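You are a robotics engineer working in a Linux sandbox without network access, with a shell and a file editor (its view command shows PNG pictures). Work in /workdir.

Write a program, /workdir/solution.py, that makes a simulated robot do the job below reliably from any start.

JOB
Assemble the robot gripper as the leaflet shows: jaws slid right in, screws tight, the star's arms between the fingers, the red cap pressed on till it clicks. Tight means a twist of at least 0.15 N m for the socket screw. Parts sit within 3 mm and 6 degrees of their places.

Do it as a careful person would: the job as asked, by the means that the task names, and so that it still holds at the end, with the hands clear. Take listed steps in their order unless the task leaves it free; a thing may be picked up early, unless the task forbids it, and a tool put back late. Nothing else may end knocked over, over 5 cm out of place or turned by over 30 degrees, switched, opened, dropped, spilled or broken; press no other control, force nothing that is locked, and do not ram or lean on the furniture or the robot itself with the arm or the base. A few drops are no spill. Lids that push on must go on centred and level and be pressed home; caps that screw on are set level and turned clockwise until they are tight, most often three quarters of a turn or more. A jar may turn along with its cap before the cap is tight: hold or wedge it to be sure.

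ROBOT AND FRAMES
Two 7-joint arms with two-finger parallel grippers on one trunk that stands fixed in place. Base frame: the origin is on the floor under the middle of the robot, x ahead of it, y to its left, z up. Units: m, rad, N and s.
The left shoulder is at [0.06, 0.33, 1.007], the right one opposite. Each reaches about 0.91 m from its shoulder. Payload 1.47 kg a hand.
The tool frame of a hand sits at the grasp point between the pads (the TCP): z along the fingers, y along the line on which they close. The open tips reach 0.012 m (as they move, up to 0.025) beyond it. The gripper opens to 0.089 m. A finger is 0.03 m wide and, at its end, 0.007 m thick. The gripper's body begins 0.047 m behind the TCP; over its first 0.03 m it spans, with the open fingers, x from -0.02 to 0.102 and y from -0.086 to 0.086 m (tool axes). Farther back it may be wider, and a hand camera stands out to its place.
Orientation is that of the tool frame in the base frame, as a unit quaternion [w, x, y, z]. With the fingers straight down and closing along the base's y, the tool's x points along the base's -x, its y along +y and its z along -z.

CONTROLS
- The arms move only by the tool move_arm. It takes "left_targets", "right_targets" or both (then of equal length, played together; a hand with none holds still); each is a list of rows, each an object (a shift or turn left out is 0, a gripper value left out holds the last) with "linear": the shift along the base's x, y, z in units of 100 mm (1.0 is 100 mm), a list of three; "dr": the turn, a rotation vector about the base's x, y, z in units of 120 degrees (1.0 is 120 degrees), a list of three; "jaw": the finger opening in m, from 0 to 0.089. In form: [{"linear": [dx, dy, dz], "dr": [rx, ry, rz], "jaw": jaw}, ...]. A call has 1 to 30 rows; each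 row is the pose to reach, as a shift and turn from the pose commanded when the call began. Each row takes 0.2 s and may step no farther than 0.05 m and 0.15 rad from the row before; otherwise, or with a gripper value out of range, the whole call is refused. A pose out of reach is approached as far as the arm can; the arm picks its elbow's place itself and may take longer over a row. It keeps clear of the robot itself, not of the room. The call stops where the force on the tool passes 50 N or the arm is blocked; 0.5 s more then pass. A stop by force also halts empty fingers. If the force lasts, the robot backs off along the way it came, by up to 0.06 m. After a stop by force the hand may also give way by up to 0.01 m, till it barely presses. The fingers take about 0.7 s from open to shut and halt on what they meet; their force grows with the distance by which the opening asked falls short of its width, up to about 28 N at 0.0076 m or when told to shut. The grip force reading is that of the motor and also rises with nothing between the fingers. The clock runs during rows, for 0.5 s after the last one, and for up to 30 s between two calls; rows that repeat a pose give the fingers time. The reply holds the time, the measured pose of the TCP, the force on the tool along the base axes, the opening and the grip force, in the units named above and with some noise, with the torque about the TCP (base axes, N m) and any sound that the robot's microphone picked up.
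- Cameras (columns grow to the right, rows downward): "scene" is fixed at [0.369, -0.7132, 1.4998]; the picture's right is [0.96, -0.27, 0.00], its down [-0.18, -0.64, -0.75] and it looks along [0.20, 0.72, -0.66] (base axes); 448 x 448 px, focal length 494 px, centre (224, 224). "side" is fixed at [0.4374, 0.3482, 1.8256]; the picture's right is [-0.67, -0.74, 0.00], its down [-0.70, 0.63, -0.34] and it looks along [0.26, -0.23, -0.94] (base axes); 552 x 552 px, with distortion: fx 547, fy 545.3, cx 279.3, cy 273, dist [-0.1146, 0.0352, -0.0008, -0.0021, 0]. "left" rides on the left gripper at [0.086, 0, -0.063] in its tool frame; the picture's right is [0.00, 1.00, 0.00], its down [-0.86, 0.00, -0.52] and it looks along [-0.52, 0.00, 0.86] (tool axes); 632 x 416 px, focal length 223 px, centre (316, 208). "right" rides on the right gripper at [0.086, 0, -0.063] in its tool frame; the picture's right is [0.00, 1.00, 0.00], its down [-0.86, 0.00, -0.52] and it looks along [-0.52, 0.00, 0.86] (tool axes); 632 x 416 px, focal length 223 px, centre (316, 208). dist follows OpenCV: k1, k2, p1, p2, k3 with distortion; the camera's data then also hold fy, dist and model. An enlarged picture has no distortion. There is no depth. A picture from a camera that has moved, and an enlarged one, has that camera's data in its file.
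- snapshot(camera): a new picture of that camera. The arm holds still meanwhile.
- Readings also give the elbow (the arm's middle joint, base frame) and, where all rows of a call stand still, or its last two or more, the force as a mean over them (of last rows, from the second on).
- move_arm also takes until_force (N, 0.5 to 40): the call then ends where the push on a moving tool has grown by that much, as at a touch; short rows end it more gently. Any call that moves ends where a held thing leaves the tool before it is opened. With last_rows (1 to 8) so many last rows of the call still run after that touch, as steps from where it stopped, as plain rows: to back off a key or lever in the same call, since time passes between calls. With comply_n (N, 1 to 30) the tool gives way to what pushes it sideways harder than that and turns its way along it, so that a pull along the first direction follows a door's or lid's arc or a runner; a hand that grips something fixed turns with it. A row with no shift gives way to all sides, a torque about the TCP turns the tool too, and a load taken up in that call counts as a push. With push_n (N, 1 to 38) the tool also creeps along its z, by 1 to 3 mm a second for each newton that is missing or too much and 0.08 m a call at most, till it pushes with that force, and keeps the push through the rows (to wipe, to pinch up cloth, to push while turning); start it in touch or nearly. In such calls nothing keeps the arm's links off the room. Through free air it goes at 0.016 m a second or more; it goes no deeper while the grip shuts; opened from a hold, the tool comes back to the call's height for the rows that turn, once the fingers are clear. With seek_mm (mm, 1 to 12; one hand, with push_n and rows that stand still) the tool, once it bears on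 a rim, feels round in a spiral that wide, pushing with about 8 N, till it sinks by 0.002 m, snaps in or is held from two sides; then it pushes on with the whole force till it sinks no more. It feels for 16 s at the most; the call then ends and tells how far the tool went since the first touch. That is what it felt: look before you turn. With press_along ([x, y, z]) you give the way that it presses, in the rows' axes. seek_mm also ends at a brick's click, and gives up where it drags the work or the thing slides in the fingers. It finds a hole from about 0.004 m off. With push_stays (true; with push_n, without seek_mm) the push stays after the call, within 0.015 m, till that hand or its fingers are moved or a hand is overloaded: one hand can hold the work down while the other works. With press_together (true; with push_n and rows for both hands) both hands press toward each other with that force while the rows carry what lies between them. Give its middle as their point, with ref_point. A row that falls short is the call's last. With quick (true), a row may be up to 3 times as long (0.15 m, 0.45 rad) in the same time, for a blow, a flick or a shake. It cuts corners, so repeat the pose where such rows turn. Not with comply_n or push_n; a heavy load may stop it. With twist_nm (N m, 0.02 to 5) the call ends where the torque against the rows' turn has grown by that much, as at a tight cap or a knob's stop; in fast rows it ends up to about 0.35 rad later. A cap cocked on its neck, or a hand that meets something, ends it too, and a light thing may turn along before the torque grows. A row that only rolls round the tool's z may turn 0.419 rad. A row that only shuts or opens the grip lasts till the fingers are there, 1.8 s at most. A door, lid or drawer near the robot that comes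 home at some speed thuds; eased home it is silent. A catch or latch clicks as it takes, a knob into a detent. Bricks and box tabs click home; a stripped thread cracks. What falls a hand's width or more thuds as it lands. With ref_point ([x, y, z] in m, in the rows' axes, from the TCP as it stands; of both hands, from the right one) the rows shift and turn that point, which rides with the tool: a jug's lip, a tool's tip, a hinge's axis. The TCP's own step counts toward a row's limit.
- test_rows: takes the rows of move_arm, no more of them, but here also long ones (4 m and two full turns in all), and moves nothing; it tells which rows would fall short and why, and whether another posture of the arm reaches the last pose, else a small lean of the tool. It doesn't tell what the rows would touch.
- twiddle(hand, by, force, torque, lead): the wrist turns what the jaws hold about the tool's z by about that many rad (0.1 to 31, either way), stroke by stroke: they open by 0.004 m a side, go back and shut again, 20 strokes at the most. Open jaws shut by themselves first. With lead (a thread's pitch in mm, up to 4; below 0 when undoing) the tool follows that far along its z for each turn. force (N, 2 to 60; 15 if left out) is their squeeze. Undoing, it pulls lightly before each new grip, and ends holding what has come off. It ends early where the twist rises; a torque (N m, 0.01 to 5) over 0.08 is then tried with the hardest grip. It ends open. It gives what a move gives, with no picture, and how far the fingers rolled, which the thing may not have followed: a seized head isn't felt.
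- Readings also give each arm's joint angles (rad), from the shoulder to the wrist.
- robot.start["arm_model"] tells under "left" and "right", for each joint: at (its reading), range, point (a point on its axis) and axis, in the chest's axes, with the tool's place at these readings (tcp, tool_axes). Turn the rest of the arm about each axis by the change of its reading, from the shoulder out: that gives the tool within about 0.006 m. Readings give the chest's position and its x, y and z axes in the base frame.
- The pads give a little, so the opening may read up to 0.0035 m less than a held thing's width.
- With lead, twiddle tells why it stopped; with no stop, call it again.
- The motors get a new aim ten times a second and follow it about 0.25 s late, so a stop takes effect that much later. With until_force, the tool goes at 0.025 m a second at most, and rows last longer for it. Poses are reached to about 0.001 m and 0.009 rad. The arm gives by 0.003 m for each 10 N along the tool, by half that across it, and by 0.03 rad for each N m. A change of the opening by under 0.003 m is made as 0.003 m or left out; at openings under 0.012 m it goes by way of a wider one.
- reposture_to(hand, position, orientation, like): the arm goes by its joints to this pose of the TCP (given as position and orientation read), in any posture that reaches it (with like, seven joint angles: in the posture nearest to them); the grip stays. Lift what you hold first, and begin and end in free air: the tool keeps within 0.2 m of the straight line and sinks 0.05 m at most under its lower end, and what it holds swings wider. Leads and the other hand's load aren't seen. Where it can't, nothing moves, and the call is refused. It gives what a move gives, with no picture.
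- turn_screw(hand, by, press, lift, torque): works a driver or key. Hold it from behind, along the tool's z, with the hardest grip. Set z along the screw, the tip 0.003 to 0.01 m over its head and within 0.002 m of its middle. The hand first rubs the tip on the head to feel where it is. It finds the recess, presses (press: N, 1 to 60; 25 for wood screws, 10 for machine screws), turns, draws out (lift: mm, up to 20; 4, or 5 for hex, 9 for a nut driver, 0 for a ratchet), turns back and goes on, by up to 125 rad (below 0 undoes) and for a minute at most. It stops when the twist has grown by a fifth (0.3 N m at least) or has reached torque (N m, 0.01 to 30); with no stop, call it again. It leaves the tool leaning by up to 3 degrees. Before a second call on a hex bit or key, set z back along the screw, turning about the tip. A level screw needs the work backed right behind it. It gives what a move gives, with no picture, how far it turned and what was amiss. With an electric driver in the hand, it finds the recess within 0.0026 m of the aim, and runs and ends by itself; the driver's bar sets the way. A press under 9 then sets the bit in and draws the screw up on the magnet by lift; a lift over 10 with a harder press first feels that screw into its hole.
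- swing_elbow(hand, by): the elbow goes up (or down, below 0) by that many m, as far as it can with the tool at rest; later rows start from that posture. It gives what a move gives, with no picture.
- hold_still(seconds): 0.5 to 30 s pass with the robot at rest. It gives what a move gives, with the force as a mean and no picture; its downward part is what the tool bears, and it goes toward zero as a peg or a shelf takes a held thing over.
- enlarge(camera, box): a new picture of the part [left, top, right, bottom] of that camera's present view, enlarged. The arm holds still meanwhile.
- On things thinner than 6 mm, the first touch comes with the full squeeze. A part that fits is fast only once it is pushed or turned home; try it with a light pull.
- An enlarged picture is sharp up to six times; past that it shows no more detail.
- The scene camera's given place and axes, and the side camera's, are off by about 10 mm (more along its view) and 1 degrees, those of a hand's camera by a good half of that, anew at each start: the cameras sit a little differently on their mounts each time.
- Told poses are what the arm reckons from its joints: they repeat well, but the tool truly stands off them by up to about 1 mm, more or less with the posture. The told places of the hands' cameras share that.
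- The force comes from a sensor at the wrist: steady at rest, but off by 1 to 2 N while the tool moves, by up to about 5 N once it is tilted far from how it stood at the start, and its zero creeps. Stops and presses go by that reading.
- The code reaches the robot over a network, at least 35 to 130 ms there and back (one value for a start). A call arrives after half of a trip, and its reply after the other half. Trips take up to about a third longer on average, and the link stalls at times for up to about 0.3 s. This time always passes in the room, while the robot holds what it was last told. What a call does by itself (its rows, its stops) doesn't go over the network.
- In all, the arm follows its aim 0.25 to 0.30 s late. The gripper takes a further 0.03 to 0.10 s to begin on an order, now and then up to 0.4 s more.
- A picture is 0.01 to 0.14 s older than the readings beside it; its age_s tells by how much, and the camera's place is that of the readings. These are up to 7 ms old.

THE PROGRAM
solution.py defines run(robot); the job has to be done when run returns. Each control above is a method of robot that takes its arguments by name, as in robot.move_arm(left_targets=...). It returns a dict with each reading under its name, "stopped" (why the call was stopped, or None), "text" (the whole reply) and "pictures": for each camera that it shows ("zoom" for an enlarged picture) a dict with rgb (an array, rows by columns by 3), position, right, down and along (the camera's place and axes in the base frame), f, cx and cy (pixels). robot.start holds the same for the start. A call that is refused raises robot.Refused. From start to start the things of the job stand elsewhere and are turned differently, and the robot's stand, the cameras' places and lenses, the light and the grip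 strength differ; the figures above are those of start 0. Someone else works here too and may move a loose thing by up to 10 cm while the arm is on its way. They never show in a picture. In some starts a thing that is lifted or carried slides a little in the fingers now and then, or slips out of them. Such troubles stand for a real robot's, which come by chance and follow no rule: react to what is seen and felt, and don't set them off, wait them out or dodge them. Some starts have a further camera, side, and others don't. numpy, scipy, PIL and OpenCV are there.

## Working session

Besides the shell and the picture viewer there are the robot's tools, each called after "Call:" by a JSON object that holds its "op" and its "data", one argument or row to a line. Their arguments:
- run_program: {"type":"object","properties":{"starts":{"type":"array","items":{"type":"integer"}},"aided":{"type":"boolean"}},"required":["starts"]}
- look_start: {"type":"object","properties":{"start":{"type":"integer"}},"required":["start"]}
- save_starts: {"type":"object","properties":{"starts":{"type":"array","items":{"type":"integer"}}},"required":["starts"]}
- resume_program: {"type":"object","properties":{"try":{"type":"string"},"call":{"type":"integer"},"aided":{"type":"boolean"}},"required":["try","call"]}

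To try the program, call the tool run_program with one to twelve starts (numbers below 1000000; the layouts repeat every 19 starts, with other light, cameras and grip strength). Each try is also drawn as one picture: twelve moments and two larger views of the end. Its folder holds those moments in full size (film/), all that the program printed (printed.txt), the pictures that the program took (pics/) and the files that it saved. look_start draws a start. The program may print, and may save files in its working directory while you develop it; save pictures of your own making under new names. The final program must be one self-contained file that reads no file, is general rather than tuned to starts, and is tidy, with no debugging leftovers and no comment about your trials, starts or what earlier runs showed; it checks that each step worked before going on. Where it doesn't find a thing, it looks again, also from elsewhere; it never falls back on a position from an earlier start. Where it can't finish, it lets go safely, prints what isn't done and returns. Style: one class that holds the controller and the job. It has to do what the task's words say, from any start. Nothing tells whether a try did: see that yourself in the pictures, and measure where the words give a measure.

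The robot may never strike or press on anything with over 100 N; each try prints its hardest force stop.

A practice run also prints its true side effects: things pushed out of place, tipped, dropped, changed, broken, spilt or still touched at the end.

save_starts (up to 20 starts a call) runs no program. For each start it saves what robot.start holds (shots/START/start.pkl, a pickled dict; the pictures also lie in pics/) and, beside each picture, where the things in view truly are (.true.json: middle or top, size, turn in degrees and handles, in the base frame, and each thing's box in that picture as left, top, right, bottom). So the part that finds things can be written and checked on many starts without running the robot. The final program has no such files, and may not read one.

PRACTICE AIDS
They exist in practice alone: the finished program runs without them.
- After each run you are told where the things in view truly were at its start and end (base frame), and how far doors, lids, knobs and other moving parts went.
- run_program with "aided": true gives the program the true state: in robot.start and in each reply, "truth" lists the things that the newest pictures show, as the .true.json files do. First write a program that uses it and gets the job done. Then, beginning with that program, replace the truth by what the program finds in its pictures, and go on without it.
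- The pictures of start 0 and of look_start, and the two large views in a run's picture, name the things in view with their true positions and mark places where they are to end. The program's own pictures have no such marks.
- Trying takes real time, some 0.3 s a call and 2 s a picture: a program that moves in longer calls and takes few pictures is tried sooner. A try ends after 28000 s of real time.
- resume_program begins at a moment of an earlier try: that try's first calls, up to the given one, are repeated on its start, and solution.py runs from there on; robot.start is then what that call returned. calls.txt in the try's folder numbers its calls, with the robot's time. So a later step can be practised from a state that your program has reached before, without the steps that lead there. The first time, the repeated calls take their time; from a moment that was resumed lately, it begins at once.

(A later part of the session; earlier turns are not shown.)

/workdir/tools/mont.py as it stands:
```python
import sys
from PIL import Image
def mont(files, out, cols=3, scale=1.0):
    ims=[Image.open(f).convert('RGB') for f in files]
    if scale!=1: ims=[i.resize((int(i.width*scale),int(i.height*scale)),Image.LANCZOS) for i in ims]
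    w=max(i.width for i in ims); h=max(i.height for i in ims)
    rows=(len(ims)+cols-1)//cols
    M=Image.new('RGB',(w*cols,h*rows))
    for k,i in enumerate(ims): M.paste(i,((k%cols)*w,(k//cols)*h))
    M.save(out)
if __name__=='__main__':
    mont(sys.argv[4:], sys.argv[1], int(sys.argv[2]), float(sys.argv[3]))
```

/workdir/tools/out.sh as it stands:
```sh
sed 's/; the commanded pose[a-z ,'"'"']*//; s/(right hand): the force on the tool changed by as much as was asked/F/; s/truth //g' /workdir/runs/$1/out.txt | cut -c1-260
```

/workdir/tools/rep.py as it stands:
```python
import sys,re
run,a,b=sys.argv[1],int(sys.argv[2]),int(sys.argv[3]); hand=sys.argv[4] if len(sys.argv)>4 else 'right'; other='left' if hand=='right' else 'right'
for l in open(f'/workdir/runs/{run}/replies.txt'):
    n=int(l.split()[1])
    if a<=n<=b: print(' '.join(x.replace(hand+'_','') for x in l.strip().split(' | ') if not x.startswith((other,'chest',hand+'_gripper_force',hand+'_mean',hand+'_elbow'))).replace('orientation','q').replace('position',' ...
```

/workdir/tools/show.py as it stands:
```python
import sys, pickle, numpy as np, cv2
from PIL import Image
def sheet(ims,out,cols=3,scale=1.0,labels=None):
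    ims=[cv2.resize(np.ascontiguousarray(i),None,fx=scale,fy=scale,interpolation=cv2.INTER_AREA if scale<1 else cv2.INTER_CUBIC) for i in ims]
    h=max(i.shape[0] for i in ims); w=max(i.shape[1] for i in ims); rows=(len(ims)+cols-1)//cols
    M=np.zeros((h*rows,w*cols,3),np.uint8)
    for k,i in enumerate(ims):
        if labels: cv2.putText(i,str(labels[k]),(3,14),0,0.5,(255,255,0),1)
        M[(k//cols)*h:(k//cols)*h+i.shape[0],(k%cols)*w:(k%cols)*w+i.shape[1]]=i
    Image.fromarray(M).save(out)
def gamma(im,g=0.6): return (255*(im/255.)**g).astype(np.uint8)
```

```bash
cd /workdir && cat src/c_fit.py src/d_find.py
```

```text
# ---------------------------------------------------------------- fitting models to pictures

def view_of(rgb, camera, focal_length, centre):
    """A picture with its camera and its colour gradients."""
    smooth = cv2.GaussianBlur(np.sqrt(rgb.astype(np.float32) + 8), (0, 0), 0.8)
    return Record(rgb=rgb, told=camera, camera=camera, f=focal_length, centre=centre, size=np.array(rgb.shape[1::-1]),
                  dx=cv2.Scharr(smooth, -1, 1, 0, scale=1 / 32), dy=cv2.Scharr(smooth, -1, 0, 1, scale=1 / 32),
                  screens=[], edges=None, colours=None)


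def make_view(picture):
    told = np.eye(4)
    left, _, right = np.linalg.svd(np.array([picture["right"], picture["down"], picture["along"]]).T)
    told[:3, :3], told[:3, 3] = left @ right, picture["position"]
    return view_of(np.ascontiguousarray(picture["rgb"]), told, picture["f"],
                   np.array([picture["cx"], picture["cy"]]) - 0.5)


def pixels(view, points):
    """Pixels of points given in the camera's frame."""
    return view.centre + view.f * points[..., :2] / np.maximum(points[..., 2:], 1e-3)


def in_picture(view, spots, border=3):
    return ((spots > border) & (spots < view.size - 1 - border)).all(-1)


def sample(image, spots):
    spots = spots.astype(np.float32)
    return cv2.remap(image, spots[..., 0], spots[..., 1], cv2.INTER_LINEAR, borderMode=cv2.BORDER_REPLICATE)


def screened(points, eye, screens, margin):
    """Which points (base frame) are hidden by any of the (model, pose) screens."""
    hidden = np.zeros(len(points), bool)
    rays = points - eye
    for shape, place in screens:
        middle = carry(place, shape.middle) - eye
        share = np.clip(rays @ middle / (rays * rays).sum(1), 0, 1)
        near = np.flatnonzero((norm(rays * share[:, None] - middle) < shape.radius + 2 * MM) & ~hidden)
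        if len(near):
            back = inv(place)
            hidden[near] = hidden_by(shape, carry(back, points[near]), carry(back, eye), margin)
    return hidden


def visible_edges(view, shape, place, screens=()):
    """The model's edge points and tangents that this view shows."""
    eye = carry(inv(place), view.camera[:3, 3])
    points, tangents = edges_from(shape, eye)
    shown = in_picture(view, pixels(view, carry(inv(view.camera) @ place, points)))
    points, tangents = points[shown], tangents[shown]
    shown = ~hidden_by(shape, points, eye, -0.25 * MM)
    points, tangents = points[shown], tangents[shown]
    fingers = [screen for screen in view.screens if screen[1] is not place]
    shown = ~screened(carry(place, points), view.camera[:3, 3], screens, -0.2 * MM)
    shown &= ~screened(carry(place, points), view.camera[:3, 3], fingers, 0.7 * MM)
    return points[shown], tangents[shown]


def trace_edges(view, seen_as, points, tangents, reach):
    """Searches across each projected edge point for the picture's edges, up to `reach` metres away."""
    local = carry(seen_as, points)
    spots = pixels(view, local)
    along = pixels(view, carry(seen_as, points + tangents * MM)) - spots
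    scale = view.f / local[:, 2]
    weight = np.minimum(norm(along) / (scale * MM), 1)
    along /= norm(along)[:, None] + 1e-9
    across = along[:, ::-1] * (-1, 1)
    half = int(np.clip(reach * np.median(scale), 4, 70))
    offsets = np.arange(-half, half + 1.0)
    lines = spots[:, None] + offsets[:, None] * across[:, None]
    stride = np.clip(0.3 * MM * np.median(scale), 0.5, 2.0)
    dx, dy = (np.mean([sample(image, lines + k * stride * along[:, None]) for k in (-1.5, -0.5, 0.5, 1.5)], 0)
              for image in (view.dx, view.dy))
    rise = norm(dx * across[:, None, :1] + dy * across[:, None, 1:])
    askew = norm(dx * along[:, None, :1] + dy * along[:, None, 1:])
    before, here, after = rise[:, :-2], rise[:, 1:-1], rise[:, 2:]
    where = offsets[1:-1] + np.clip(0.5 * (after - before) / (2 * here - before - after + 1e-9), -0.5, 0.5)
    floor = 0.12 + 0.25 * ndimage.maximum_filter1d(rise, 9, axis=1)[:, 1:-1]
    clean = np.maximum(here - 1.2 * askew[:, 1:-1], 0) * ((here >= before) & (here > after))
    strength = clean ** 3 / (clean ** 3 + floor ** 3)
    best = np.argsort(-strength, axis=1)[:, :8]
    return Record(view=view, points=points, spots=spots, across=across, scale=scale, weight=weight,
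                  where=np.take_along_axis(where, best, 1), strength=np.take_along_axis(strength, best, 1))


def edge_shift(trace, seen_as):
    return ((pixels(trace.view, carry(seen_as, trace.points)) - trace.spots) * trace.across).sum(1)


def edge_pull(trace, shift, blur):
    """How far (pixels) each edge point is from the picture's edges near it, and how sure that is."""
    width = np.maximum(blur * trace.scale, 0.9)[:, None]
    apart = trace.where - shift[:, None]
    pull = trace.strength * np.exp(-0.5 * (apart / width) ** 2)
    return (pull * apart).sum(1) / (pull.sum(1) + 1e-9), pull.max(1)


def fit(terms, spread, blurs):
    """Finds the numbers that lay models' edges on the pictures' edges.

    A term is (view, model, screens, places); places(numbers) gives the camera's and the model's pose.
    `spread` is how far each number is expected to be from zero, `blurs` the shrinking search widths
    in mm. Gives the numbers and, for each term, (edge points that match, edge points in view).
    """
    spread = np.array(spread, float)
    numbers = np.zeros(len(spread))
    traces = []

    def seen_as(places, values):
        camera, place = places(values)
        return inv(camera) @ place

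    for blur in np.array(blurs) * MM:
        traces = []
        for view, shape, screens, places in terms:
            view.camera, place = places(numbers)
            edges = visible_edges(view, shape, place, screens)
            traces.append(trace_edges(view, seen_as(places, numbers), *edges, 3.5 * blur)
                          if len(edges[0]) > 5 else None)
        for shrink in (1, 1, 0.85, 0.7, 0.6, 0.5):
            stiffness, drive = np.diag(spread ** -2), -numbers / spread ** 2
            for trace, (_, _, _, places) in zip(traces, terms):
                if trace is None:
                    continue
                shift = edge_shift(trace, seen_as(places, numbers))
                slope = np.array([edge_shift(trace, seen_as(places, numbers + step)) - shift
                                  for step in np.eye(len(spread)) * 1e-5]) / 1e-5
                error, sure = edge_pull(trace, shift, blur * shrink)
                noise = 3 * np.maximum(blur * shrink * trace.scale, 0.9)
                weight = trace.weight * sure / (sure + 0.3) / noise ** 2
                stiffness += (slope * weight) @ slope.T
                drive += (slope * weight) @ error
            numbers = numbers + 1.3 * np.linalg.solve(stiffness, drive)
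    matches = np.zeros((len(terms), 2))
    for k, (trace, (_, _, _, places)) in enumerate(zip(traces, terms)):
        if trace is not None:
            sure = edge_pull(trace, edge_shift(trace, seen_as(places, numbers)), 0.3 * MM)[1]
            matches[k] = trace.weight @ sure, trace.weight.sum()
    return numbers, matches


def fit_place(views, shape, place, spread, blurs, screens=(), axes=None):
    """Refines one thing's pose. `spread` is (mm, mm, mm, degrees, degrees, degrees) along and about
    the given axes (the base's, at the thing, if none). Gives the pose and the share of matching edges."""
    axes = pose(place[:3, 3]) if axes is None else axes
    rest = inv(axes) @ place
    spread = np.array(spread) * np.repeat((MM, DEG), 3)
    free = np.eye(6)[spread > 0]

    def moved(numbers):
        return axes @ pose(*(numbers @ free).reshape(2, 3)) @ rest

    terms = [(view, shape, screens, lambda numbers, camera=view.camera: (camera, moved(numbers)))
             for view in views]
    numbers, matches = fit(terms, spread[spread > 0], blurs)
    return moved(numbers), matches[:, 0].sum() / (matches[:, 1].sum() + 5)


# ---------------------------------------------------------------- searching pictures for models

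def edge_maps(view):
    """For eight directions, how clearly each pixel lies on an edge that runs that way."""
    if view.edges is None:
        xx, yy, xy = (view.dx ** 2).sum(2), (view.dy ** 2).sum(2), (view.dx * view.dy).sum(2)
        floor = 0.12 + 0.4 * cv2.dilate(np.sqrt(xx + yy), np.ones((5, 5)))
        view.edges = np.zeros((8, *xx.shape), np.float32)
        for k in range(8):
            c, s = float(np.cos(k * np.pi / 8)), float(np.sin(k * np.pi / 8))
            askew = abs(c * c * xx + s * s * yy + 2 * c * s * xy)
            clean = np.maximum(np.sqrt(abs(xx + yy - askew)) - 1.2 * np.sqrt(askew), 0) ** 2
            view.edges[k] = clean / (clean + floor ** 2)
    return view.edges


def sketch(shape, eye):
    """A few of the edge points and tangents that show from about this direction (model's frame)."""
    direction = tuple(np.round(5 * (eye - shape.middle) / norm(eye - shape.middle)))
    if direction not in shape.sketches:
        eye = shape.middle + 0.07 * np.array(direction)
        points, tangents = edges_from(shape, eye)
        kept = np.flatnonzero(abs(tangents @ direction) < 0.85 * norm(direction))
        kept = kept[~hidden_by(shape, points[kept], eye, -0.25 * MM)]
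        kept = kept[np.linspace(0, len(kept) - 1, min(len(kept), 90)).astype(int)]
        shape.sketches[direction] = points[kept], tangents[kept]
    return shape.sketches[direction]


def scan(views, shape, place, shifts):
    """How well the model's edges match the views at each shift of its pose."""
    matched, counted = np.zeros(len(shifts)), np.zeros(len(shifts))
    for view in views:
        seen_as = inv(view.camera) @ place
        points, tangents = sketch(shape, inv(seen_as)[:3, 3])
        local = carry(seen_as, points)
        along = pixels(view, carry(seen_as, points + tangents * MM)) - pixels(view, local)
        bins = np.round(heading(along.T) * 8 / np.pi).astype(int) % 8
        spots = pixels(view, local + (shifts @ view.camera[:3, :3])[:, None])
        shown = in_picture(view, spots)
        spots = (spots * shown[..., None] + 0.5).astype(int)
        matched += (edge_maps(view)[bins, spots[..., 1], spots[..., 0]] * shown).mean(1)
        counted += shown.mean(1)
    return matched / np.maximum(counted + 0.2, 1.2)


def best_match(views, shape, places, shifts):
    """The best of all shifts of all poses, as (score, pose)."""
    scores = np.array([scan(views, shape, place, shifts) for place in places])
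    which, shift = np.unravel_index(scores.argmax(), scores.shape)
    return scores.max(), pose(shifts[shift]) @ places[which]


def square(half, step):
    steps = np.arange(-half, half + step / 2, step)
    return grid(steps, steps, [0.0])


def shrunk(view, factor):
    """The view with fewer pixels, for searching in coarser steps."""
    size = np.round(view.size * min(factor, 1)).astype(int)
    return view_of(cv2.resize(view.rgb, tuple(size), interpolation=cv2.INTER_AREA), view.camera,
                   view.f * size[0] / view.size[0], (view.centre + 0.5) * size / view.size - 0.5)


def spun(place, count, pivot=None, period=2 * np.pi):
    return [nudged(place, turn=UP * period * k / count, pivot=pivot) for k in range(count)]


def spot_body(view, shape):
    """Searches one view from above for the gripper's body at any height. Gives its pose and the match."""
    eye, ahead = view.camera[:3, 3], view.camera[:3, 2]
    coarse = shrunk(view, 0.4)
    guesses = [best_match([coarse], shape, [pose(eye - ahead * depth / ahead[2] - UP * shape.high[2])],
                          square(0.8 * depth, 1.7 * depth / coarse.f)) for depth in np.geomspace(0.22, 0.46, 12)]
    fits = []
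    for _, place in sorted(guesses, key=lambda guess: -guess[0])[:3]:
        place = best_match([coarse], shape, spun(place, 72), square(6 * MM, 2 * MM))[1]
        fits += [fit_place([view], shape, each, (10, 10, 20, 0, 0, 5), (3, 1.5, 0.7)) for each in spun(place, 3)]
    return max(fits, key=lambda result: result[1])


def fit_mount(tip_views, body_views, fingertip, body, place):
    """Finds how a camera sits on its hand, from pictures of the fingertips and of the body from all round.
    Gives the mount's error, the body's pose as this hand sees it, and the worst match."""
    def tips(mount):
        return [(view, fingertip, (), lambda n, view=view, tip=tip: (view.told @ mount(n), view.tool @ tip))
                for view in tip_views for tip in fingertip_poses(view.opening)]

    steps = np.arange(-14, 15, 2) * MM
    shifts = grid(steps, steps, steps)
    scores = sum(scan([shrunk(view, 90 / view.f)], fingertip, view.tool @ tip, shifts @ view.told[:3, :3].T)
                 for view in tip_views for tip in fingertip_poses(view.opening))
    first = pose(-shifts[scores.argmax()])
    for view in body_views:
        view.camera = view.told @ first
    place = best_match([shrunk(view, 100 / view.f) for view in body_views], body, [place], shifts * 1.3)[1]

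    def mount(numbers):
        return first @ pose(numbers[:3], numbers[3:6])

    def moved(numbers):
        return nudged(place, numbers[6:9], UP * numbers[9])

    terms = tips(mount) + [(view, body, (), lambda n, view=view: (view.told @ mount(n), moved(n)))
                           for view in body_views]
    numbers, matches = fit(terms, np.repeat((10 * MM, 1.5 * DEG, 10 * MM, 2 * DEG), (3, 3, 3, 1)),
                           (2.5, 1.5, 0.8, 0.4, 0.2))
    return mount(numbers), moved(numbers), (matches[:, 0] / (matches[:, 1] + 5))


COLOURS = ("seen", "stuff", "bright", "black", "blue", "yellow", "red")
CELL = 3 * MM


def colour_maps(view):
    """For each of COLOURS, the pixels that have it. The green mat is the reference for light and cast."""
    if view.colours is None:
        rgb = cv2.GaussianBlur(view.rgb.astype(np.float32), (0, 0), 0.6) + 6
        green = (rgb[..., 1] > 1.08 * rgb[..., 0]) & (rgb[..., 1] > 1.05 * rgb[..., 2])
        mat = np.median(rgb[green], axis=0) if green.mean() > 0.05 else rgb.mean() * np.array([0.95, 1.1, 0.92])
        logs = np.log(rgb / mat)
        red, blue, light = logs[..., 0] - logs[..., 1], logs[..., 2] - logs[..., 1], logs[..., 1]
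        grey = np.hypot(red - 0.16, blue - 0.19) < 0.15
        stuff = (np.hypot(red, blue) > 0.11) | (light > 0.42) | (light < -1.0)
        view.colours = np.stack([np.ones_like(grey), stuff, grey & (light > -0.1),
                                 (grey & (light < 0.2)) | (light < -0.9), blue - red > 0.35,
                                 (red - blue > 0.2) | (light > 0.6), red > 0.55], -1)
        view.colours[silhouette(view, view.screens, 4)] = False
    return view.colours


def silhouette(view, things, margin):
    """The pixels that the (model, pose) things cover, with a margin in pixels."""
    mask = np.zeros(view.size[::-1], np.uint8)
    for shape, place in things:
        for piece in shape.solids:
            local = carry(inv(view.camera) @ place @ piece.at, piece.hull)
            local[:, 2] = np.maximum(local[:, 2], 0.01)
            cv2.fillConvexPoly(mask, cv2.convexHull(np.round(pixels(view, local)).astype(np.int32)), 1)
    return cv2.dilate(mask, np.ones((2 * margin + 1,) * 2)) > 0


def count_cells(survey, maps, layer):
    """For each cell of a layer, how many views see it and how many of them see something there."""
    total = np.zeros((*survey.size[:2], 2), np.uint8)
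    for view, each in zip(survey.views, maps):
        plane = inv(view.camera)[:3] @ pose(survey.corner + UP * layer * CELL)
        lens = np.array([[view.f, 0, view.centre[0]], [0, view.f, view.centre[1]], [0, 0, 1]])
        total += cv2.warpPerspective(each, lens @ (plane[:, [1, 0, 3]] * (CELL, CELL, 1)), total.shape[1::-1],
                                     flags=cv2.INTER_NEAREST | cv2.WARP_INVERSE_MAP)
    return cv2.split(total)


def biggest(mask):
    """The mask's biggest patch, without its thin outgrowths."""
    patches = ndimage.label(ndimage.binary_opening(mask, np.ones((5, 5))))[0]
    return patches == np.bincount(patches.ravel(), minlength=2)[1:].argmax() + 1


def leaflet_stand(survey, covered):
    """The leaflet, if it shows, as a wedge that leans back from the near edge of the biggest covered patch."""
    patch = biggest(covered)
    y = np.flatnonzero(patch.any(0))
    if len(y) * CELL < 0.2:
        return []
    slope, offset = stats.siegelslopes(patch.argmax(0)[y], y)
    y = y[abs(patch.argmax(0)[y] - offset - slope * y) < 3][[0, -1]]
    half = np.ptp(y) * np.hypot(slope, 1) * CELL / MM / 2 + 8
    wedge = solid([(-2, 0), (260, 0), (260, 275), (150, 275)], (-half, half), at=SIDE_ON)
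    foot = survey.corner + np.array([offset + slope * y.mean(), y.mean(), 0]) * CELL
    return [(model([wedge], spacing=30), pose(foot, -UP * np.arctan(slope)))]


def survey_of(views, corner, extent, known):
    """What the views tell of a box on the bench: where the mat is bare, and the cells that things may fill."""
    survey = Record(views=views, corner=corner, size=np.round(np.array(extent) / CELL).astype(int))
    maps = [colour_maps(view)[..., :2].astype(np.uint8) for view in views]
    seen, stuff = count_cells(survey, maps, 0)
    survey.bare = seen - stuff >= np.maximum(0.5 * seen, 1)
    rim = cv2.convexHull(np.argwhere(biggest(survey.bare)))[:, 0]
    on_bench = cv2.erode(cv2.fillConvexPoly(np.zeros_like(seen), rim[:, ::-1], 1), None) > 0
    floor = corner + grid(range(seen.shape[0]), range(seen.shape[1]), [0]) * CELL
    free = clearance(known, floor).reshape(seen.shape) > 5 * MM
    survey.stands = leaflet_stand(survey, on_bench & free & (seen - stuff <= 0.2 * seen) & (seen > 0))
    mat = Record(solids=[Record(at=np.eye(4), hull=np.c_[rim, np.zeros(len(rim))] * CELL)])
    for view, each in zip(views, maps):
        each[~ndimage.binary_erosion(silhouette(view, [(mat, pose(corner))], 0), iterations=3, border_value=1)] = 0
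        each[silhouette(view, [thing for thing in known + survey.stands if thing[0].radius > 0.15], 1)] = 0
    cells = []
    for layer in range(survey.size[2]):
        seen, stuff = count_cells(survey, maps, layer)
        filled = np.argwhere(on_bench & (stuff >= np.maximum(0.6 * seen, 2)))
        cells.append(np.c_[filled, np.full(len(filled), layer)])
    survey.cells = np.concatenate(cells)
    survey.spots, flags = [], []
    for view, each in zip(views, maps):
        spots = pixels(view, carry(inv(view.camera), corner + survey.cells * CELL))
        shown = in_picture(view, spots, 0)[:, None]
        survey.spots.append(tuple((spots[:, ::-1] * shown + 0.5).astype(np.int16).T))
        flags.append(view.colours[survey.spots[-1]] & shown & (each[survey.spots[-1]][:, :1] > 0))
    survey.unexplained = np.array(flags)
    survey.votes = survey.unexplained.sum(0, dtype=np.uint8)
    survey.ledges = np.zeros(len(survey.cells), bool)
    for shape, place in known:
        explain(survey, shape, place)
    return survey


def explain(survey, shape, place):
    """Strikes from the survey what a known thing accounts for."""
    for view, spots, unexplained in zip(survey.views, survey.spots, survey.unexplained):
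        covered = silhouette(view, [(shape, place)], 2)[spots]
        unexplained[covered, 1] = unexplained[covered, COLOURS.index(shape.colour or "stuff")] = False
    points = survey.corner + survey.cells * CELL
    gap = clearance([(shape, place)], points, 3 * MM)
    survey.unexplained[:, gap < 1 * MM] = False
    skin = np.flatnonzero(abs(gap) < 1.6 * MM)
    survey.ledges[skin] |= clearance([(shape, place)], points[skin] + UP * CELL) > gap[skin] + 1.5 * MM


def views_of(survey, point):
    """The nearest views that have a point in their picture."""
    views = []
    for view in sorted(survey.views, key=lambda view: norm(view.camera[:3, 3] - point)):
        spot = pixels(view, (point - view.camera[:3, 3]) @ view.camera[:3, :3])
        if len(views) < 5 and in_picture(view, spot) and view.colours[int(spot[1]), int(spot[0]), 0]:
            views.append(view)
    return views


def guesses(survey, shape, rest, known):
    """Poses of a model in one way of resting where its colour and its edges show, the best first."""
    colour = COLOURS.index(shape.colour)
    filled = np.zeros(survey.size, bool)
    filled[tuple(survey.cells.T)] = ((survey.votes[:, colour] >= 0.45 * survey.votes[:, 0])
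                                     & survey.unexplained[..., colour].any(0))
    floor = np.argwhere(ndimage.maximum_filter(filled.any(-1), 17)[..., None])
    holes = [carry(place @ hole.at, UP * height) + square(CELL, CELL) - survey.corner
             for other, place in known for piece in other.solids for hole in piece.holes
             for height in np.arange(*hole.bounds[:, 2], CELL)]
    stands = np.concatenate([floor, survey.cells[survey.ledges], *np.round(np.array(holes) / CELL).astype(int)])
    stands = stands[stands[:, 2] + carry(rest.place, rest.marks)[:, 2].max() / CELL < survey.size[2] - 1]
    stands = stands[clearance(known, survey.corner + stands * CELL) > -2 * MM]
    strides = np.array(filled.strides)
    found = []
    for place in spun(rest.place, rest.yaws, np.zeros(3), rest.period):
        marks = np.round(carry(place, rest.marks) / CELL).astype(int)
        feet = stands[filled.take(stands @ strides + (marks @ strides)[:, None], mode="clip").mean(0) >= 0.5]
        tiles = feet // 20 @ (1, 100, 10000)
        for tile in np.unique(tiles):
            spots = survey.corner + feet[tiles == tile] * CELL
            start = pose(spots.mean(0)) @ place
            found.append(best_match(views_of(survey, carry(start, shape.middle)), shape, [start],
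                                    spots - spots.mean(0)))
    return sorted(found, key=lambda guess: -guess[0])


def novelty(survey, points, colour):
    """The share of views in which something of a colour shows at the points that no known thing accounts for."""
    share = np.zeros(survey.size, np.float32)
    shown = survey.unexplained[..., [1, COLOURS.index(colour)]].sum(0).mean(1)
    share[tuple(survey.cells.T)] = shown / np.maximum(survey.votes[:, 0], 1)
    return ndimage.map_coordinates(share, (points - survey.corner).T / CELL, order=0).mean()


def find_things(survey, shape, count, known, misses=()):
    """Up to so many (match, pose) of a model, apart from the known (model, pose) things.
    A pose counts for less near the misses, where a closer look has shown nothing."""
    def apart(first, second):
        return norm(carry(first - second, shape.middle)) > 0.6 * shape.radius

    fits, chosen = [], []
    for number, rest in enumerate(shape.rests if count else ()):
        tried = []
        for score, place in guesses(survey, shape, rest, known):
            near = [other for other in tried if not apart(other, place)]
            if score < 0.15 or len(tried) > 3 + 3 * count:
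                break
            if len(near) < 2 and all(norm(turn_between(other, place)) > 0.7 for other in near):
                tried.append(place)
                place, score = fit_place(views_of(survey, carry(place, shape.middle)), shape, place,
                                         (3, 3, 1, 0, 0, 8), (2, 1), known)
                score += 0.25 * novelty(survey, carry(place, rest.marks), shape.colour) - 0.05 * (number > 0)
                fits.append((score - 0.1 * sum(not apart(miss, place) for miss in misses), place))
        chosen = []
        for score, place in sorted(fits, key=lambda each: -each[0]):
            others = known + [(shape, other) for _, other in chosen]
            if score > 0.36 and all(apart(other, place) for _, other in chosen) and (
                    clearance(others, carry(place, shape.skin)) < -2 * MM).mean() < 0.1:
                chosen.append((score, place))
        survey.debug = [(round(float(s), 2), np.round(carry(p, shape.middle), 3).tolist()) for s, p in chosen[count:count + 1]] #DEV
        if len(chosen) >= count and chosen[count - 1][0] > 0.5:
            break
    return chosen[:count]


def strangers(survey):
    """Blocks around whatever else stands on the bench."""
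    filled = np.zeros(survey.size, bool)
    solid_cells = (survey.unexplained[..., 1].sum(0) >= 2) & (survey.votes[:, 1] >= 0.85 * survey.votes[:, 0])
    filled[tuple(survey.cells[solid_cells].T)] = True
    patches, count = ndimage.label(ndimage.binary_opening(filled[..., 1:4].all(-1), np.ones((3, 3))))
    blocks = []
    for patch in (patches == label + 1 for label in range(count)):
        height = (np.quantile(filled[patch].sum(1), 0.7) + 2) * CELL
        rim = cv2.convexHull(np.argwhere(ndimage.binary_dilation(patch)))[:, 0] * CELL
        blocks.append((model([solid(rim / MM, (0, height / MM))], spacing=8), pose(survey.corner)))
    return blocks
```

```bash
cd /workdir && sh tools/out.sh 016_start13 | head -60 | cut -c1-230; python3 tools/rep.py 016_start13 355 372 | cut -c1-420
```

```text
605s #336   inspect key [0.05 -0.00 0.37] 0.68 0.72 1.71
605s #336 plan 4.61 -1.00
610s #339   before [-0.20 -0.04 0.31 -0.01 0.00 0.03] 0.62
615s #341   closed 0.0762 0.0760 [0.00 0.00 0.50] [0.43 0.05 -0.44 0.11 0.01 0.03]
617s #343 CHECK key 03:13:21
622s #346   grip [-1.5 0.1 -0.9 -0.0 -1.3 -0.1] 0.68 0.68 0.0762
622s #347   bearings [-0.27 -0.50 0.04] 0.77 [-0.2 1.2 -2.3]
622s #348   socket [0.21 -0.19 0.10] 0.27 [-0.3 -0.5 0.0 0.0 0.0 -2.2] 0.54 57.72 [0.543, -0.179, 0.85] yaw -30.0 tilt 0 [0.836, 0.864]
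629s #350    engage 0 [0.1 0.9 -2.2] [0.2 1.8 2.4] False
635s #353    turned 189.71 None [3.2 -3.6 0.3] [-0.31 -0.27 0.02] [3.1 -3.8 -3.6] [0.54, -0.182, 0.85] yaw -79.0 tilt 1 [0.836, 0.864][0.538, -0.187, 0.822] yaw -121.0 tilt 1 [0.806, 0.838]
638s #355    out [0.10 -0.20 -0.70]
655s #359    engage 0 [-0.2 0.0 3.4] [0.200 -0.100 0.800] True
659s #360    engage 0.0006 [1.0 -0.4 3.6] [0.0 0.2 1.3] True
663s #361    engage 0.0012 [1.2 0.4 3.4] [0.40 0.10 0.60] True
665s #362    out [0.30 -0.30 -0.60]
674s #365   grip [-1.5 0.3 -0.7 -0.1 -1.1 -0.1] 0.64 0.64 0.0762
674s #366   bearings [-0.28 0.12 0.16] 0.74 [-0.5 0.7 -2.3]
674s #367   socket [-0.05 -0.40 -0.03] 0.28 [-0.0 0.6 0.0 0.0 0.0 43.0] 0.49 30.97 [0.543, -0.179, 0.85] yaw -95.0 tilt 0 [0.836, 0.864]
684s #370    engage 0 [-0.2 -0.3 -3.5] [0.20 -0.20 -0.50] False
692s #373    turned 222.51 None [0.10 -0.30 -0.50] [0.09 0.07 -0.03] [-1.4 -0.2 -3.8] [0.542, -0.18, 0.85] yaw -94.0 tilt 0 [0.836, 0.864][0.54, -0.184, 0.821] yaw -120.0 tilt 0 [0.806, 0.837]
694s #375    out [0.00 -0.70 -0.60]
712s #379    engage 0 [-0.4 -0.5 -4.0] [0.40 -0.30 -0.60] False
720s #382    turned 240.21 None [0.20 -0.60 -0.30] [0.00 0.08 -0.03] [-1.6 -1.1 -3.6] [0.542, -0.18, 0.85] yaw -94.0 tilt 0 [0.836, 0.864][0.54, -0.184, 0.821] yaw -120.0 tilt 0 [0.806, 0.837]
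723s #384    out [0.00 -0.40 -0.80]
741s #388    engage 0 [-0.4 0.0 -4.2] [0.20 -0.20 -0.40] False
749s #391    turned 240.15 None [1.2 -3.9 1.4] [-0.27 -0.09 -0.02] [-1.5 -3.2 -3.6] [0.54, -0.182, 0.85] yaw -139.0 tilt 1 [0.836, 0.864][0.538, -0.186, 0.822] yaw -120.0 tilt 1 [0.806, 0.838]
751s #393    out [0.00 -0.50 -0.80]
769s #397    engage 0 [-0.6 0.0 -4.0] [-0.40 -0.40 0.20] False
778s #400    turned 239.92 None [2.2 -3.3 0.2] [-0.19 -0.20 0.00] [0.3 -3.3 -3.8] [0.54, -0.183, 0.85] yaw 165.0 tilt 1 [0.836, 0.864][0.538, -0.187, 0.822] yaw -121.0 tilt 1 [0.806, 0.838]
780s #402    out [0.2 -1.8 -1.3]
799s #406    engage 0 [-0.3 -0.2 -4.6] [0.20 -0.40 -0.50] False
807s #409    turned 239.38 None [0.7 -2.1 -0.5] [-0.05 -0.09 0.02] [-0.1 -1.3 -4.5] [0.542, -0.18, 0.85] yaw 166.0 tilt 1 [0.836, 0.864][0.539, -0.185, 0.822] yaw -120.0 tilt 1 [0.806, 0.837]
810s #411    out [-0.10 -0.60 -0.70]
828s #415    engage 0 [-0.1 0.0 -4.3] [-0.10 -0.40 -0.30] False
836s #418    turned 240.26 None [0.6 -1.9 0.5] [-0.09 -0.04 0.00] [0.4 -1.0 -4.0] [0.542, -0.179, 0.85] yaw 164.0 tilt 0 [0.836, 0.863][0.54, -0.184, 0.822] yaw -120.0 tilt 0 [0.806, 0.837]
838s #420    out [-0.10 -0.70 -0.60]
856s #424    engage 0 [-0.4 0.6 -3.8] [-0.40 -0.40 0.50] False
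864s #427    turned 240.15 None [7.3 -2.4 0.9] [-0.13 -0.79 0.07] [6.9 -1.6 -2.7] [0.539, -0.184, 0.85] yaw 154.0 tilt 2 [0.836, 0.864][0.537, -0.189, 0.822] yaw -122.0 tilt 1 [0.806, 0.838]
867s #429    out [2.3 -3.4 -2.3]
885s #433    engage 0 [0.0 -0.4 -4.0] [0.00 -0.50 -0.50] False
892s #436    turned 198.37 stopped in row 7 (right hand): the torque grew by the amount asked[0.50 0.50 -0.90] [0.00 -0.14 0.05] [7.6 5.0 -1.1] [0.539, -0.186, 0.85] yaw 124.0 tilt 1 [0.836, 0.864][0.537, -0.19, 0.822] yaw -122.0 
892s #436 CHECK probe 03:18:09
893s #437   probe 20.23 [0.19 -0.12 0.06] [0.60 0.50 -0.50] 0.0762  
894s #439   probe 17.43 [0.20 -0.27 0.07] [2.2 0.4 -0.1] 0.0762  [0.539, -0.186, 0.85] yaw 124.0 tilt 1 [0.836, 0.864][0.537, -0.19, 0.822] yaw -122.0 tilt 1 [0.806, 0.838]
895s #440   probe 14.36 [0.26 -0.40 0.08] [3.2 0.8 -0.7] 0.0762  
895s #442   probe 11.45 [0.19 -0.39 0.08] [3.0 0.6 0.0] 0.0762  [0.539, -0.186, 0.85] yaw 124.0 tilt 1 [0.836, 0.864][0.537, -0.19, 0.822] yaw -122.0 tilt 1 [0.806, 0.838]
896s #443   probe 8.50 [0.22 -0.39 0.07] [3.3 0.5 0.0] 0.0762  
897s #445   probe 5.05 [0.10 0.08 0.02] [-0.9 -1.3 1.0] 0.0762  [0.539, -0.186, 0.849] yaw 124.0 tilt 0 [0.836, 0.863][0.537, -0.19, 0.821] yaw -122.0 tilt 0 [0.806, 0.837]
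898s #446   probe 2.42 [0.08 -0.01 0.02] [0.00 -0.70 0.00] 0.0762  
899s #448   probe -0.95 [0.09 -0.02 0.03] [-0.30 -0.70 -0.60] 0.0762  [0.539, -0.186, 0.849] yaw 124.0 tilt 0 [0.836, 0.863][0.537, -0.19, 0.821] yaw -122.0 tilt 0 [0.806, 0.837]
900s #449   probe -3.69 [0.11 -0.04 0.03] [0.00 -0.40 0.30] 0.0762  
901s #451   probe -6.66 [0.06 -0.01 0.00] [0.00 -0.50 -0.20] 0.0762  [0.539, -0.186, 0.849] yaw 124.0 tilt 0 [0.836, 0.863][0.537, -0.19, 0.821] yaw -122.0 tilt 0 [0.806, 0.837]
902s #452   probe -9.89 [0.06 -0.05 0.03] [-0.2 -1.0 -0.1] 0.0762  
902s #454   probe -12.85 [0.07 -0.16 0.03] [1.0 -1.1 -0.6] 0.0762  [0.539, -0.185, 0.849] yaw 124.0 tilt 0 [0.836, 0.863][0.537, -0.19, 0.822] yaw -122.0 tilt 0 [0.806, 0.837]
903s #455   probe -15.78 [0.09 -0.14 0.02] [1.3 -0.8 0.4] 0.0762  
904s #457   probe -18.78 [-0.02 -0.28 0.05] [2.1 -2.2 -0.4] 0.0762  [0.539, -0.185, 0.85] yaw 125.0 tilt 1 [0.836, 0.864][0.537, -0.19, 0.822] yaw -122.0 tilt 1 [0.806, 0.838]
905s #458   eased [0.02 -0.09 0.02]
907s #460    out [-0.20 -0.80 -0.80]
907s #460 CHECK turned 03:18:34
## 355 move_arm {'targets': 4} clock: 637.6 p: [0.5435, -0.1787, 0.9827] q: [-0.17, -0.615, 0.757, -0.14] ft_force: [0.1, -0.2, -0.7] torque: [0.04, 0.02, 0.0] w: 0.0762 j: [-0.131, 0.419, 0.749, 1.56, -0.578, 1.621, 2.473] right allow: [0.524, -5.76]
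## 356 move_arm {'targets': 30} clock: 644.3 p: [0.544, -0.1804, 0.9821] q: [-0.015, 0.974, 0.059, 0.219] ft_force: [0.1, 0.3, -0.5] torque: [-0.03, 0.06, -0.01] w: 0.0762 j: [-0.253, -0.178, 0.562, 2.325, 0.024, 0.534, 0.183] right allow: [3.665, -3.316]
## 357 move_arm {'targets': 30} clock: 650.9 p: [0.5435, -0.1801, 0.9822] q: [-0.186, 0.518, 0.827, 0.116] ft_force: [0.3, -0.1, -0.4] torque: [-0.01, 0.06, 0.01] w: 0.0762 j: [-0.11, 0.216, 0.251, 1.765, 0.377, 1.33, -2.002] right allow: [5.061, -1.047]
## 358 move_arm {'targets': 9} clock: 653.3 p: [0.5439, -0.1802, 0.9792] q: [-0.206, 0.352, 0.91, 0.077] ft_force: [0.5, -0.1, 0.9] torque: [0.05, 0.01, 0.0] w: 0.0762 j: [-0.096, 0.351, 0.29, 1.576, 0.251, 1.508, -2.264] right allow: [5.411, -0.873]
## 359 move_arm {'targets': 8, 'until_force': 7} clock: 655.4 p: [0.5442, -0.1802, 0.9792] q: [-0.207, 0.353, 0.909, 0.078] ft_force: [0.2, -0.1, 0.8] torque: [0.05, 0.06, 0.0] w: 0.0762 j: [-0.096, 0.353, 0.29, 1.573, 0.25, 1.51, -2.264] right allow: [5.411, -0.873] stopped in row 7 (right hand): the force on the tool changed by as much as was asked; the commanded pose now lies on the row's line, as far along as the
## 360 move_arm {'targets': 19, 'until_force': 7} clock: 659.3 p: [0.5453, -0.1803, 0.9794] q: [-0.206, 0.353, 0.909, 0.077] ft_force: [0.0, 0.2, 1.3] torque: [0.09, 0.09, 0.0] w: 0.0762 j: [-0.103, 0.356, 0.297, 1.571, 0.248, 1.508, -2.26] right allow: [5.411, -0.873] stopped in row 17 (right hand): the force on the tool changed by as much as was asked; the commanded pose now lies on the row's line, as far along as 
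## 361 move_arm {'targets': 19, 'until_force': 7} clock: 663.4 p: [0.5452, -0.1793, 0.9792] q: [-0.205, 0.35, 0.911, 0.076] ft_force: [0.4, 0.1, 0.6] torque: [0.1, 0.06, -0.01] w: 0.0762 j: [-0.106, 0.356, 0.305, 1.569, 0.243, 1.508, -2.262] right allow: [5.411, -0.873] stopped in row 18 (right hand): the force on the tool changed by as much as was asked; the commanded pose now lies on the row's line, as far along as
## 362 move_arm {'targets': 4} clock: 664.9 p: [0.545, -0.1801, 0.9904] q: [-0.205, 0.35, 0.911, 0.076] ft_force: [0.3, -0.3, -0.6] torque: [0.04, 0.04, -0.01] w: 0.0762 j: [-0.108, 0.351, 0.305, 1.546, 0.241, 1.536, -2.255] right allow: [5.411, -0.873]
## 363 move_arm {'targets': 30} clock: 671.8 p: [0.5432, -0.1807, 0.9962] q: [-0.055, 0.947, 0.233, 0.213] ft_force: [0.1, 0.1, -0.6] torque: [-0.01, 0.05, 0.0] w: 0.0762 j: [-0.138, -0.182, 0.401, 2.293, 0.295, 0.6, -0.421] right allow: [4.014, -2.618]
## 364 move_arm {'targets': 6} clock: 673.7 p: [0.5428, -0.181, 0.9966] q: [-0.036, 0.965, 0.148, 0.215] ft_force: [0.1, 0.0, -0.5] torque: [0.01, 0.06, 0.01] w: 0.0762 j: [-0.183, -0.195, 0.468, 2.307, 0.178, 0.576, -0.136] right allow: [3.84, -2.967]
## 368 move_arm {'targets': 30} clock: 681.0 p: [0.5429, -0.1799, 0.9788] q: [-0.198, 0.484, 0.845, 0.112] ft_force: [0.2, -0.2, -0.6] torque: [0.03, 0.04, 0.0] w: 0.0762 j: [-0.091, 0.25, 0.23, 1.726, 0.374, 1.372, -2.075] right allow: [5.236, -1.047]
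## 369 move_arm {'targets': 1} clock: 681.9 p: [0.543, -0.18, 0.9791] q: [-0.198, 0.484, 0.845, 0.112] ft_force: [0.2, -0.1, -0.6] torque: [0.02, 0.05, 0.01] w: 0.0762 j: [-0.091, 0.25, 0.23, 1.726, 0.374, 1.372, -2.075] right allow: [5.236, -1.047]
## 370 move_arm {'targets': 8, 'until_force': 7} clock: 684.1 p: [0.5432, -0.1798, 0.9722] q: [-0.198, 0.484, 0.845, 0.112] ft_force: [0.2, -0.2, -0.5] torque: [0.02, 0.04, 0.01] w: 0.0762 j: [-0.091, 0.255, 0.232, 1.74, 0.374, 1.354, -2.08] right allow: [5.236, -1.047]
## 371 move_arm {'targets': 22, 'twist_nm': 0.1} clock: 689.1 p: [0.5429, -0.1808, 0.9721] q: [0.083, 0.908, -0.351, 0.214] ft_force: [-0.1, -0.2, -0.5] torque: [0.04, 0.02, 0.02] w: 0.0762 j: [-0.33, 0.003, 0.787, 2.108, -0.552, 0.929, 1.508] right allow: [1.396, -4.538]
## 372 move_arm {'targets': 9, 'twist_nm': 0.1} clock: 692.0 p: [0.542, -0.1803, 0.9712] q: [-0.183, -0.567, 0.792, -0.132] ft_force: [0.1, -0.3, -0.5] torque: [0.09, 0.07, -0.03] w: 0.0762 j: [-0.089, 0.457, 0.698, 1.525, -0.553, 1.651, 2.578] right allow: [0.524, -5.934]
```

```bash
cd /workdir && ls runs/016_start13/*.jpg && python3 tools/mont.py v/m.png 2 0.9 runs/016_start13/o0346*.jpg runs/016_start13/o0348*.jpg runs/016_start13/o0365*.jpg runs/016_start13/o0367*.jpg
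```

```text
runs/016_start13/o0336_1.jpg
runs/016_start13/o0336_2.jpg
runs/016_start13/o0339_3.jpg
runs/016_start13/o0346_4.jpg
runs/016_start13/o0348_5.jpg
runs/016_start13/o0348_6.jpg
runs/016_start13/o0365_7.jpg
runs/016_start13/o0367_8.jpg
runs/016_start13/o0367_9.jpg
```

View /workdir/v/m.png

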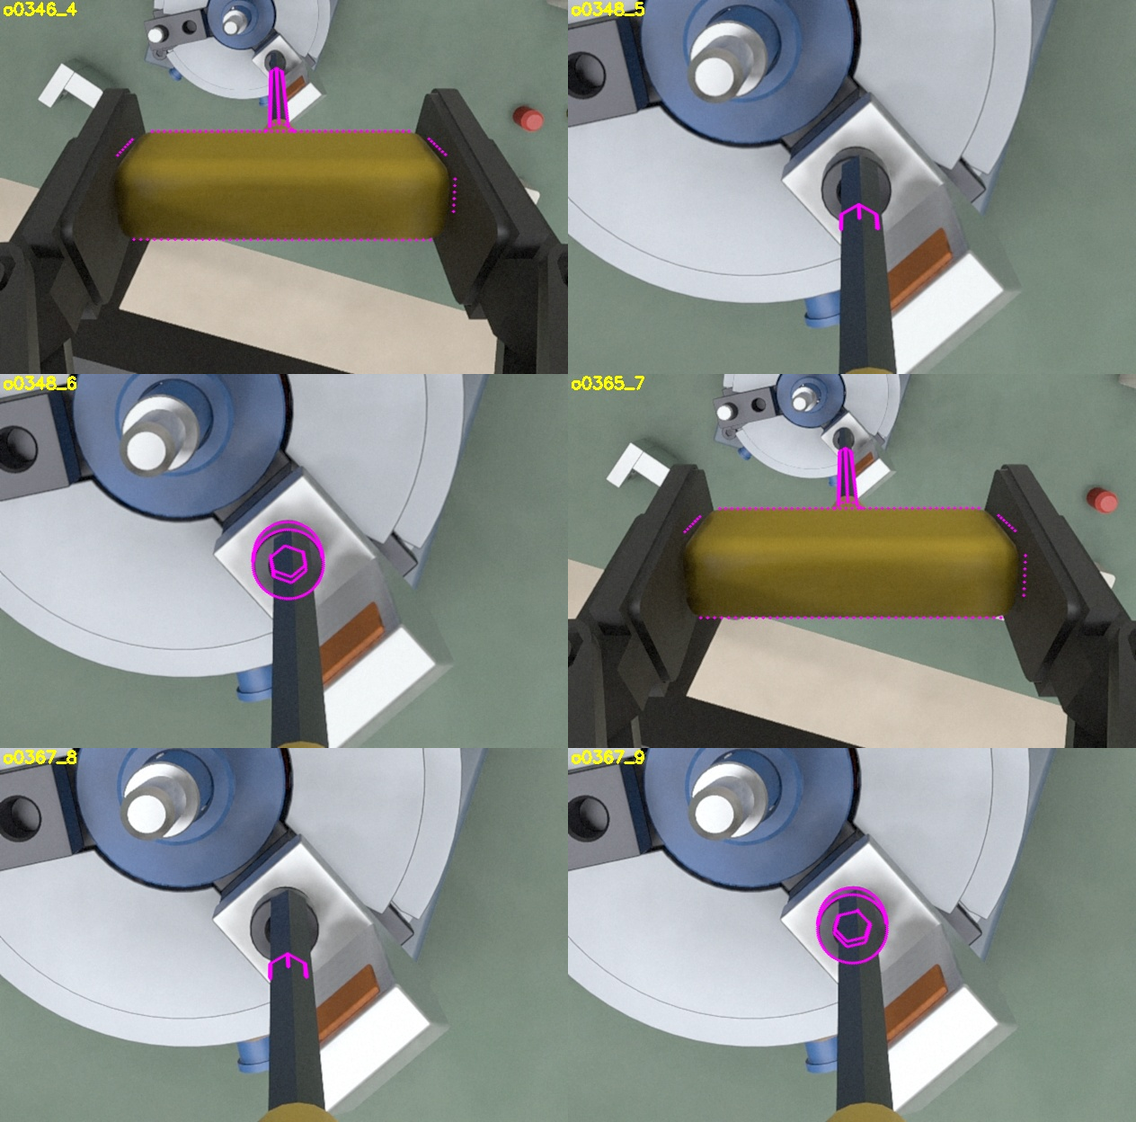

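```bash
cd /workdir && cat tools/views.py tools/off.py tools/load.py; for r in 012 013 014 015; do echo == $r; sh tools/out.sh ${r}_start13 | grep -E "socket|grip|engage|turned" | head -12 | cut -c1-200; done
```

```text
exec(open('tools/meas.py').read())
def load_views(run):
    out=[]; f=open(f'runs/{run}/views.pkl','rb')
    while True:
        try: d=pickle.load(f)
        except EOFError: return out
        v=view_of(cv2.imdecode(d['png'],1),d['camera'],d['f'],d['centre']); vars(v).update(n=d['n'],kind=d['kind'],place=d['place'],tool=d['tool'],opening=d['opening'],things=d['things'])
        v.screens=[(M['fingertip'],v.tool@p) for p in fingertip_poses(v.opening)]; out.append(v)
def crop(v,im,point,half,size=440):
    l=carry(inv(v.camera),point); u,w=pixels(v,l); h=half*v.f/l[2]; k=im.shape[0]/v.rgb.shape[0]
    s=size/(2*h*k); return cv2.warpAffine(im,np.array([[s,0,size/2-s*((u+.5)*k-.5)],[0,s,size/2-s*((w+.5)*k-.5)]]),(size,size),flags=cv2.INTER_CUBIC)
import glob,pickle,sys,time
sys.path.insert(0,'tools')
from show import sheet,gamma
exec(''.join(open(f).read() for f in sorted(glob.glob('src/*.py'))))
np.set_printoptions(precision=3,suppress=True,linewidth=200)
class Off(GripperAssembly):
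    def note(s,*a): print(*a)
    def show(s,*a): pass
def job(n=0):
    return Off(Record(start=pickle.load(open(f'shots/{n}/start.pkl','rb'))))
exec(open('tools/meas.py').read())
import glob,time
KIND={'bronze guide sleeve':'sleeve','piston':'piston','blue chip cover':'cover','black base jaw':'jaw','dowel pin':'dowel','aluminium finger':'finger','brass pusher star':'star','socket screw':'screw'}
def load(r):
    d=pickle.load(open(r+'/log.pkl','rb')); cal=pickle.load(open(r+'/cal.pkl','rb'))
    V={'tips':[],'body':[],'wide':[]}
    for l in d['log']:
        E,B=cal[l['hand']]
        v=make_view(l['pic']); v.tool=pose(d['B']-B[:3,3])@v.told@inv(CAMERA_MOUNT); v.opening=l['opening']; v.camera=v.tool@CAMERA_MOUNT@E
        v.screens=[(M['fingertip'],v.tool@p) for p in fingertip_poses(v.opening)]
        V[l['tag']].append(v)
    return V,pose(d['B']),[(KIND[t['name']],np.array(t['centre']),t) for t in d['truth']]
== 012
650s #363 turned [0.4 -0.1 -2.6] 88 [1.0 0.8 -0.4] [0.15 0.00 0.01] 1.92 None 
669s #372 turned [-0.2 -1.0 -0.7] 88 [0.60 -0.60 0.30] [-0.10 -0.19 0.01] 1.92 None 
688s #380 turned [0.9 1.8 2.7] 88 [0.00 -0.80 0.00] [0.02 0.05 -0.01] 1.91 None 
708s #388 turned [0.1 0.4 -2.1] 89 [1.0 -0.7 -0.2] [-0.01 -0.08 0.01] 1.90 None 
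727s #396 turned [-1.4 -0.2 6.1] 88 [1.3 -0.9 0.1] [0.00 -0.06 0.01] 1.90 None 
746s #404 turned [-0.2 0.5 3.2] 88 [2.0 0.1 -0.6] [0.13 -0.16 0.02] 1.91 None 
764s #412 turned [-0.8 0.6 4.2] 88 [2.6 -0.3 -0.7] [0.10 -0.24 0.01] 1.91 None 
783s #420 turned [0.2 -0.0 4.6] 88 [1.8 0.2 -0.3] [0.14 -0.14 0.01] 1.91 None 
793s #426 CHECK turned 03:01:47
== 013
== 014
621s #346   grip [-3.8 -2.2 1.2 0.9 -0.5 0.7] 0.46 0.60 0.0762
== 015
621s #346   grip [0.37 -0.08 -0.10 -0.04 0.27 -0.03] 0.69 0.69 0.0762
621s #348   socket [-0.40 0.00 -0.17] 0.56 [-0.3 -0.5 0.0 0.0 0.0 31.3] 0.59 31.24 [0.543, -0.179, 0.85] yaw -30.0 tilt 0 [0.836, 0.864]
628s #350    engage 0 [0.42 0.52 -0.64] [0.10 -0.30 0.10] True
631s #352    engage -7 [0.0 -0.1 -1.1] [-1.5 -0.3 5.7] False
634s #354    engage 14 [-0.3 0.3 -3.8] [-0.80 0.20 0.70] False
641s #357    turned 218.90 None [0.7 -1.1 -0.4] [-0.02 -0.02 0.00] [-0.4 0.1 -4.2] [0.543, -0.179, 0.849] yaw 116.0 tilt 0 [0.836, 0.863][0.541, -0.183, 0.821] yaw -121.0 tilt 0 [0.806, 0.837]
655s #363    engage 0 [0.7 2.2 -4.0] [-4.6 -6.2 7.4] False
663s #366    turned 228.13 stopped in row 11 (right hand): the torque grew by the amount asked[0.70 -0.10 -0.50] [0.06 0.11 -0.04] [-2.9 11.5 -6.9] [0.543, -0.179, 0.849] yaw 116.0 tilt 0 [0.836, 0.86
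678s #390 CHECK turned 03:11:58
```

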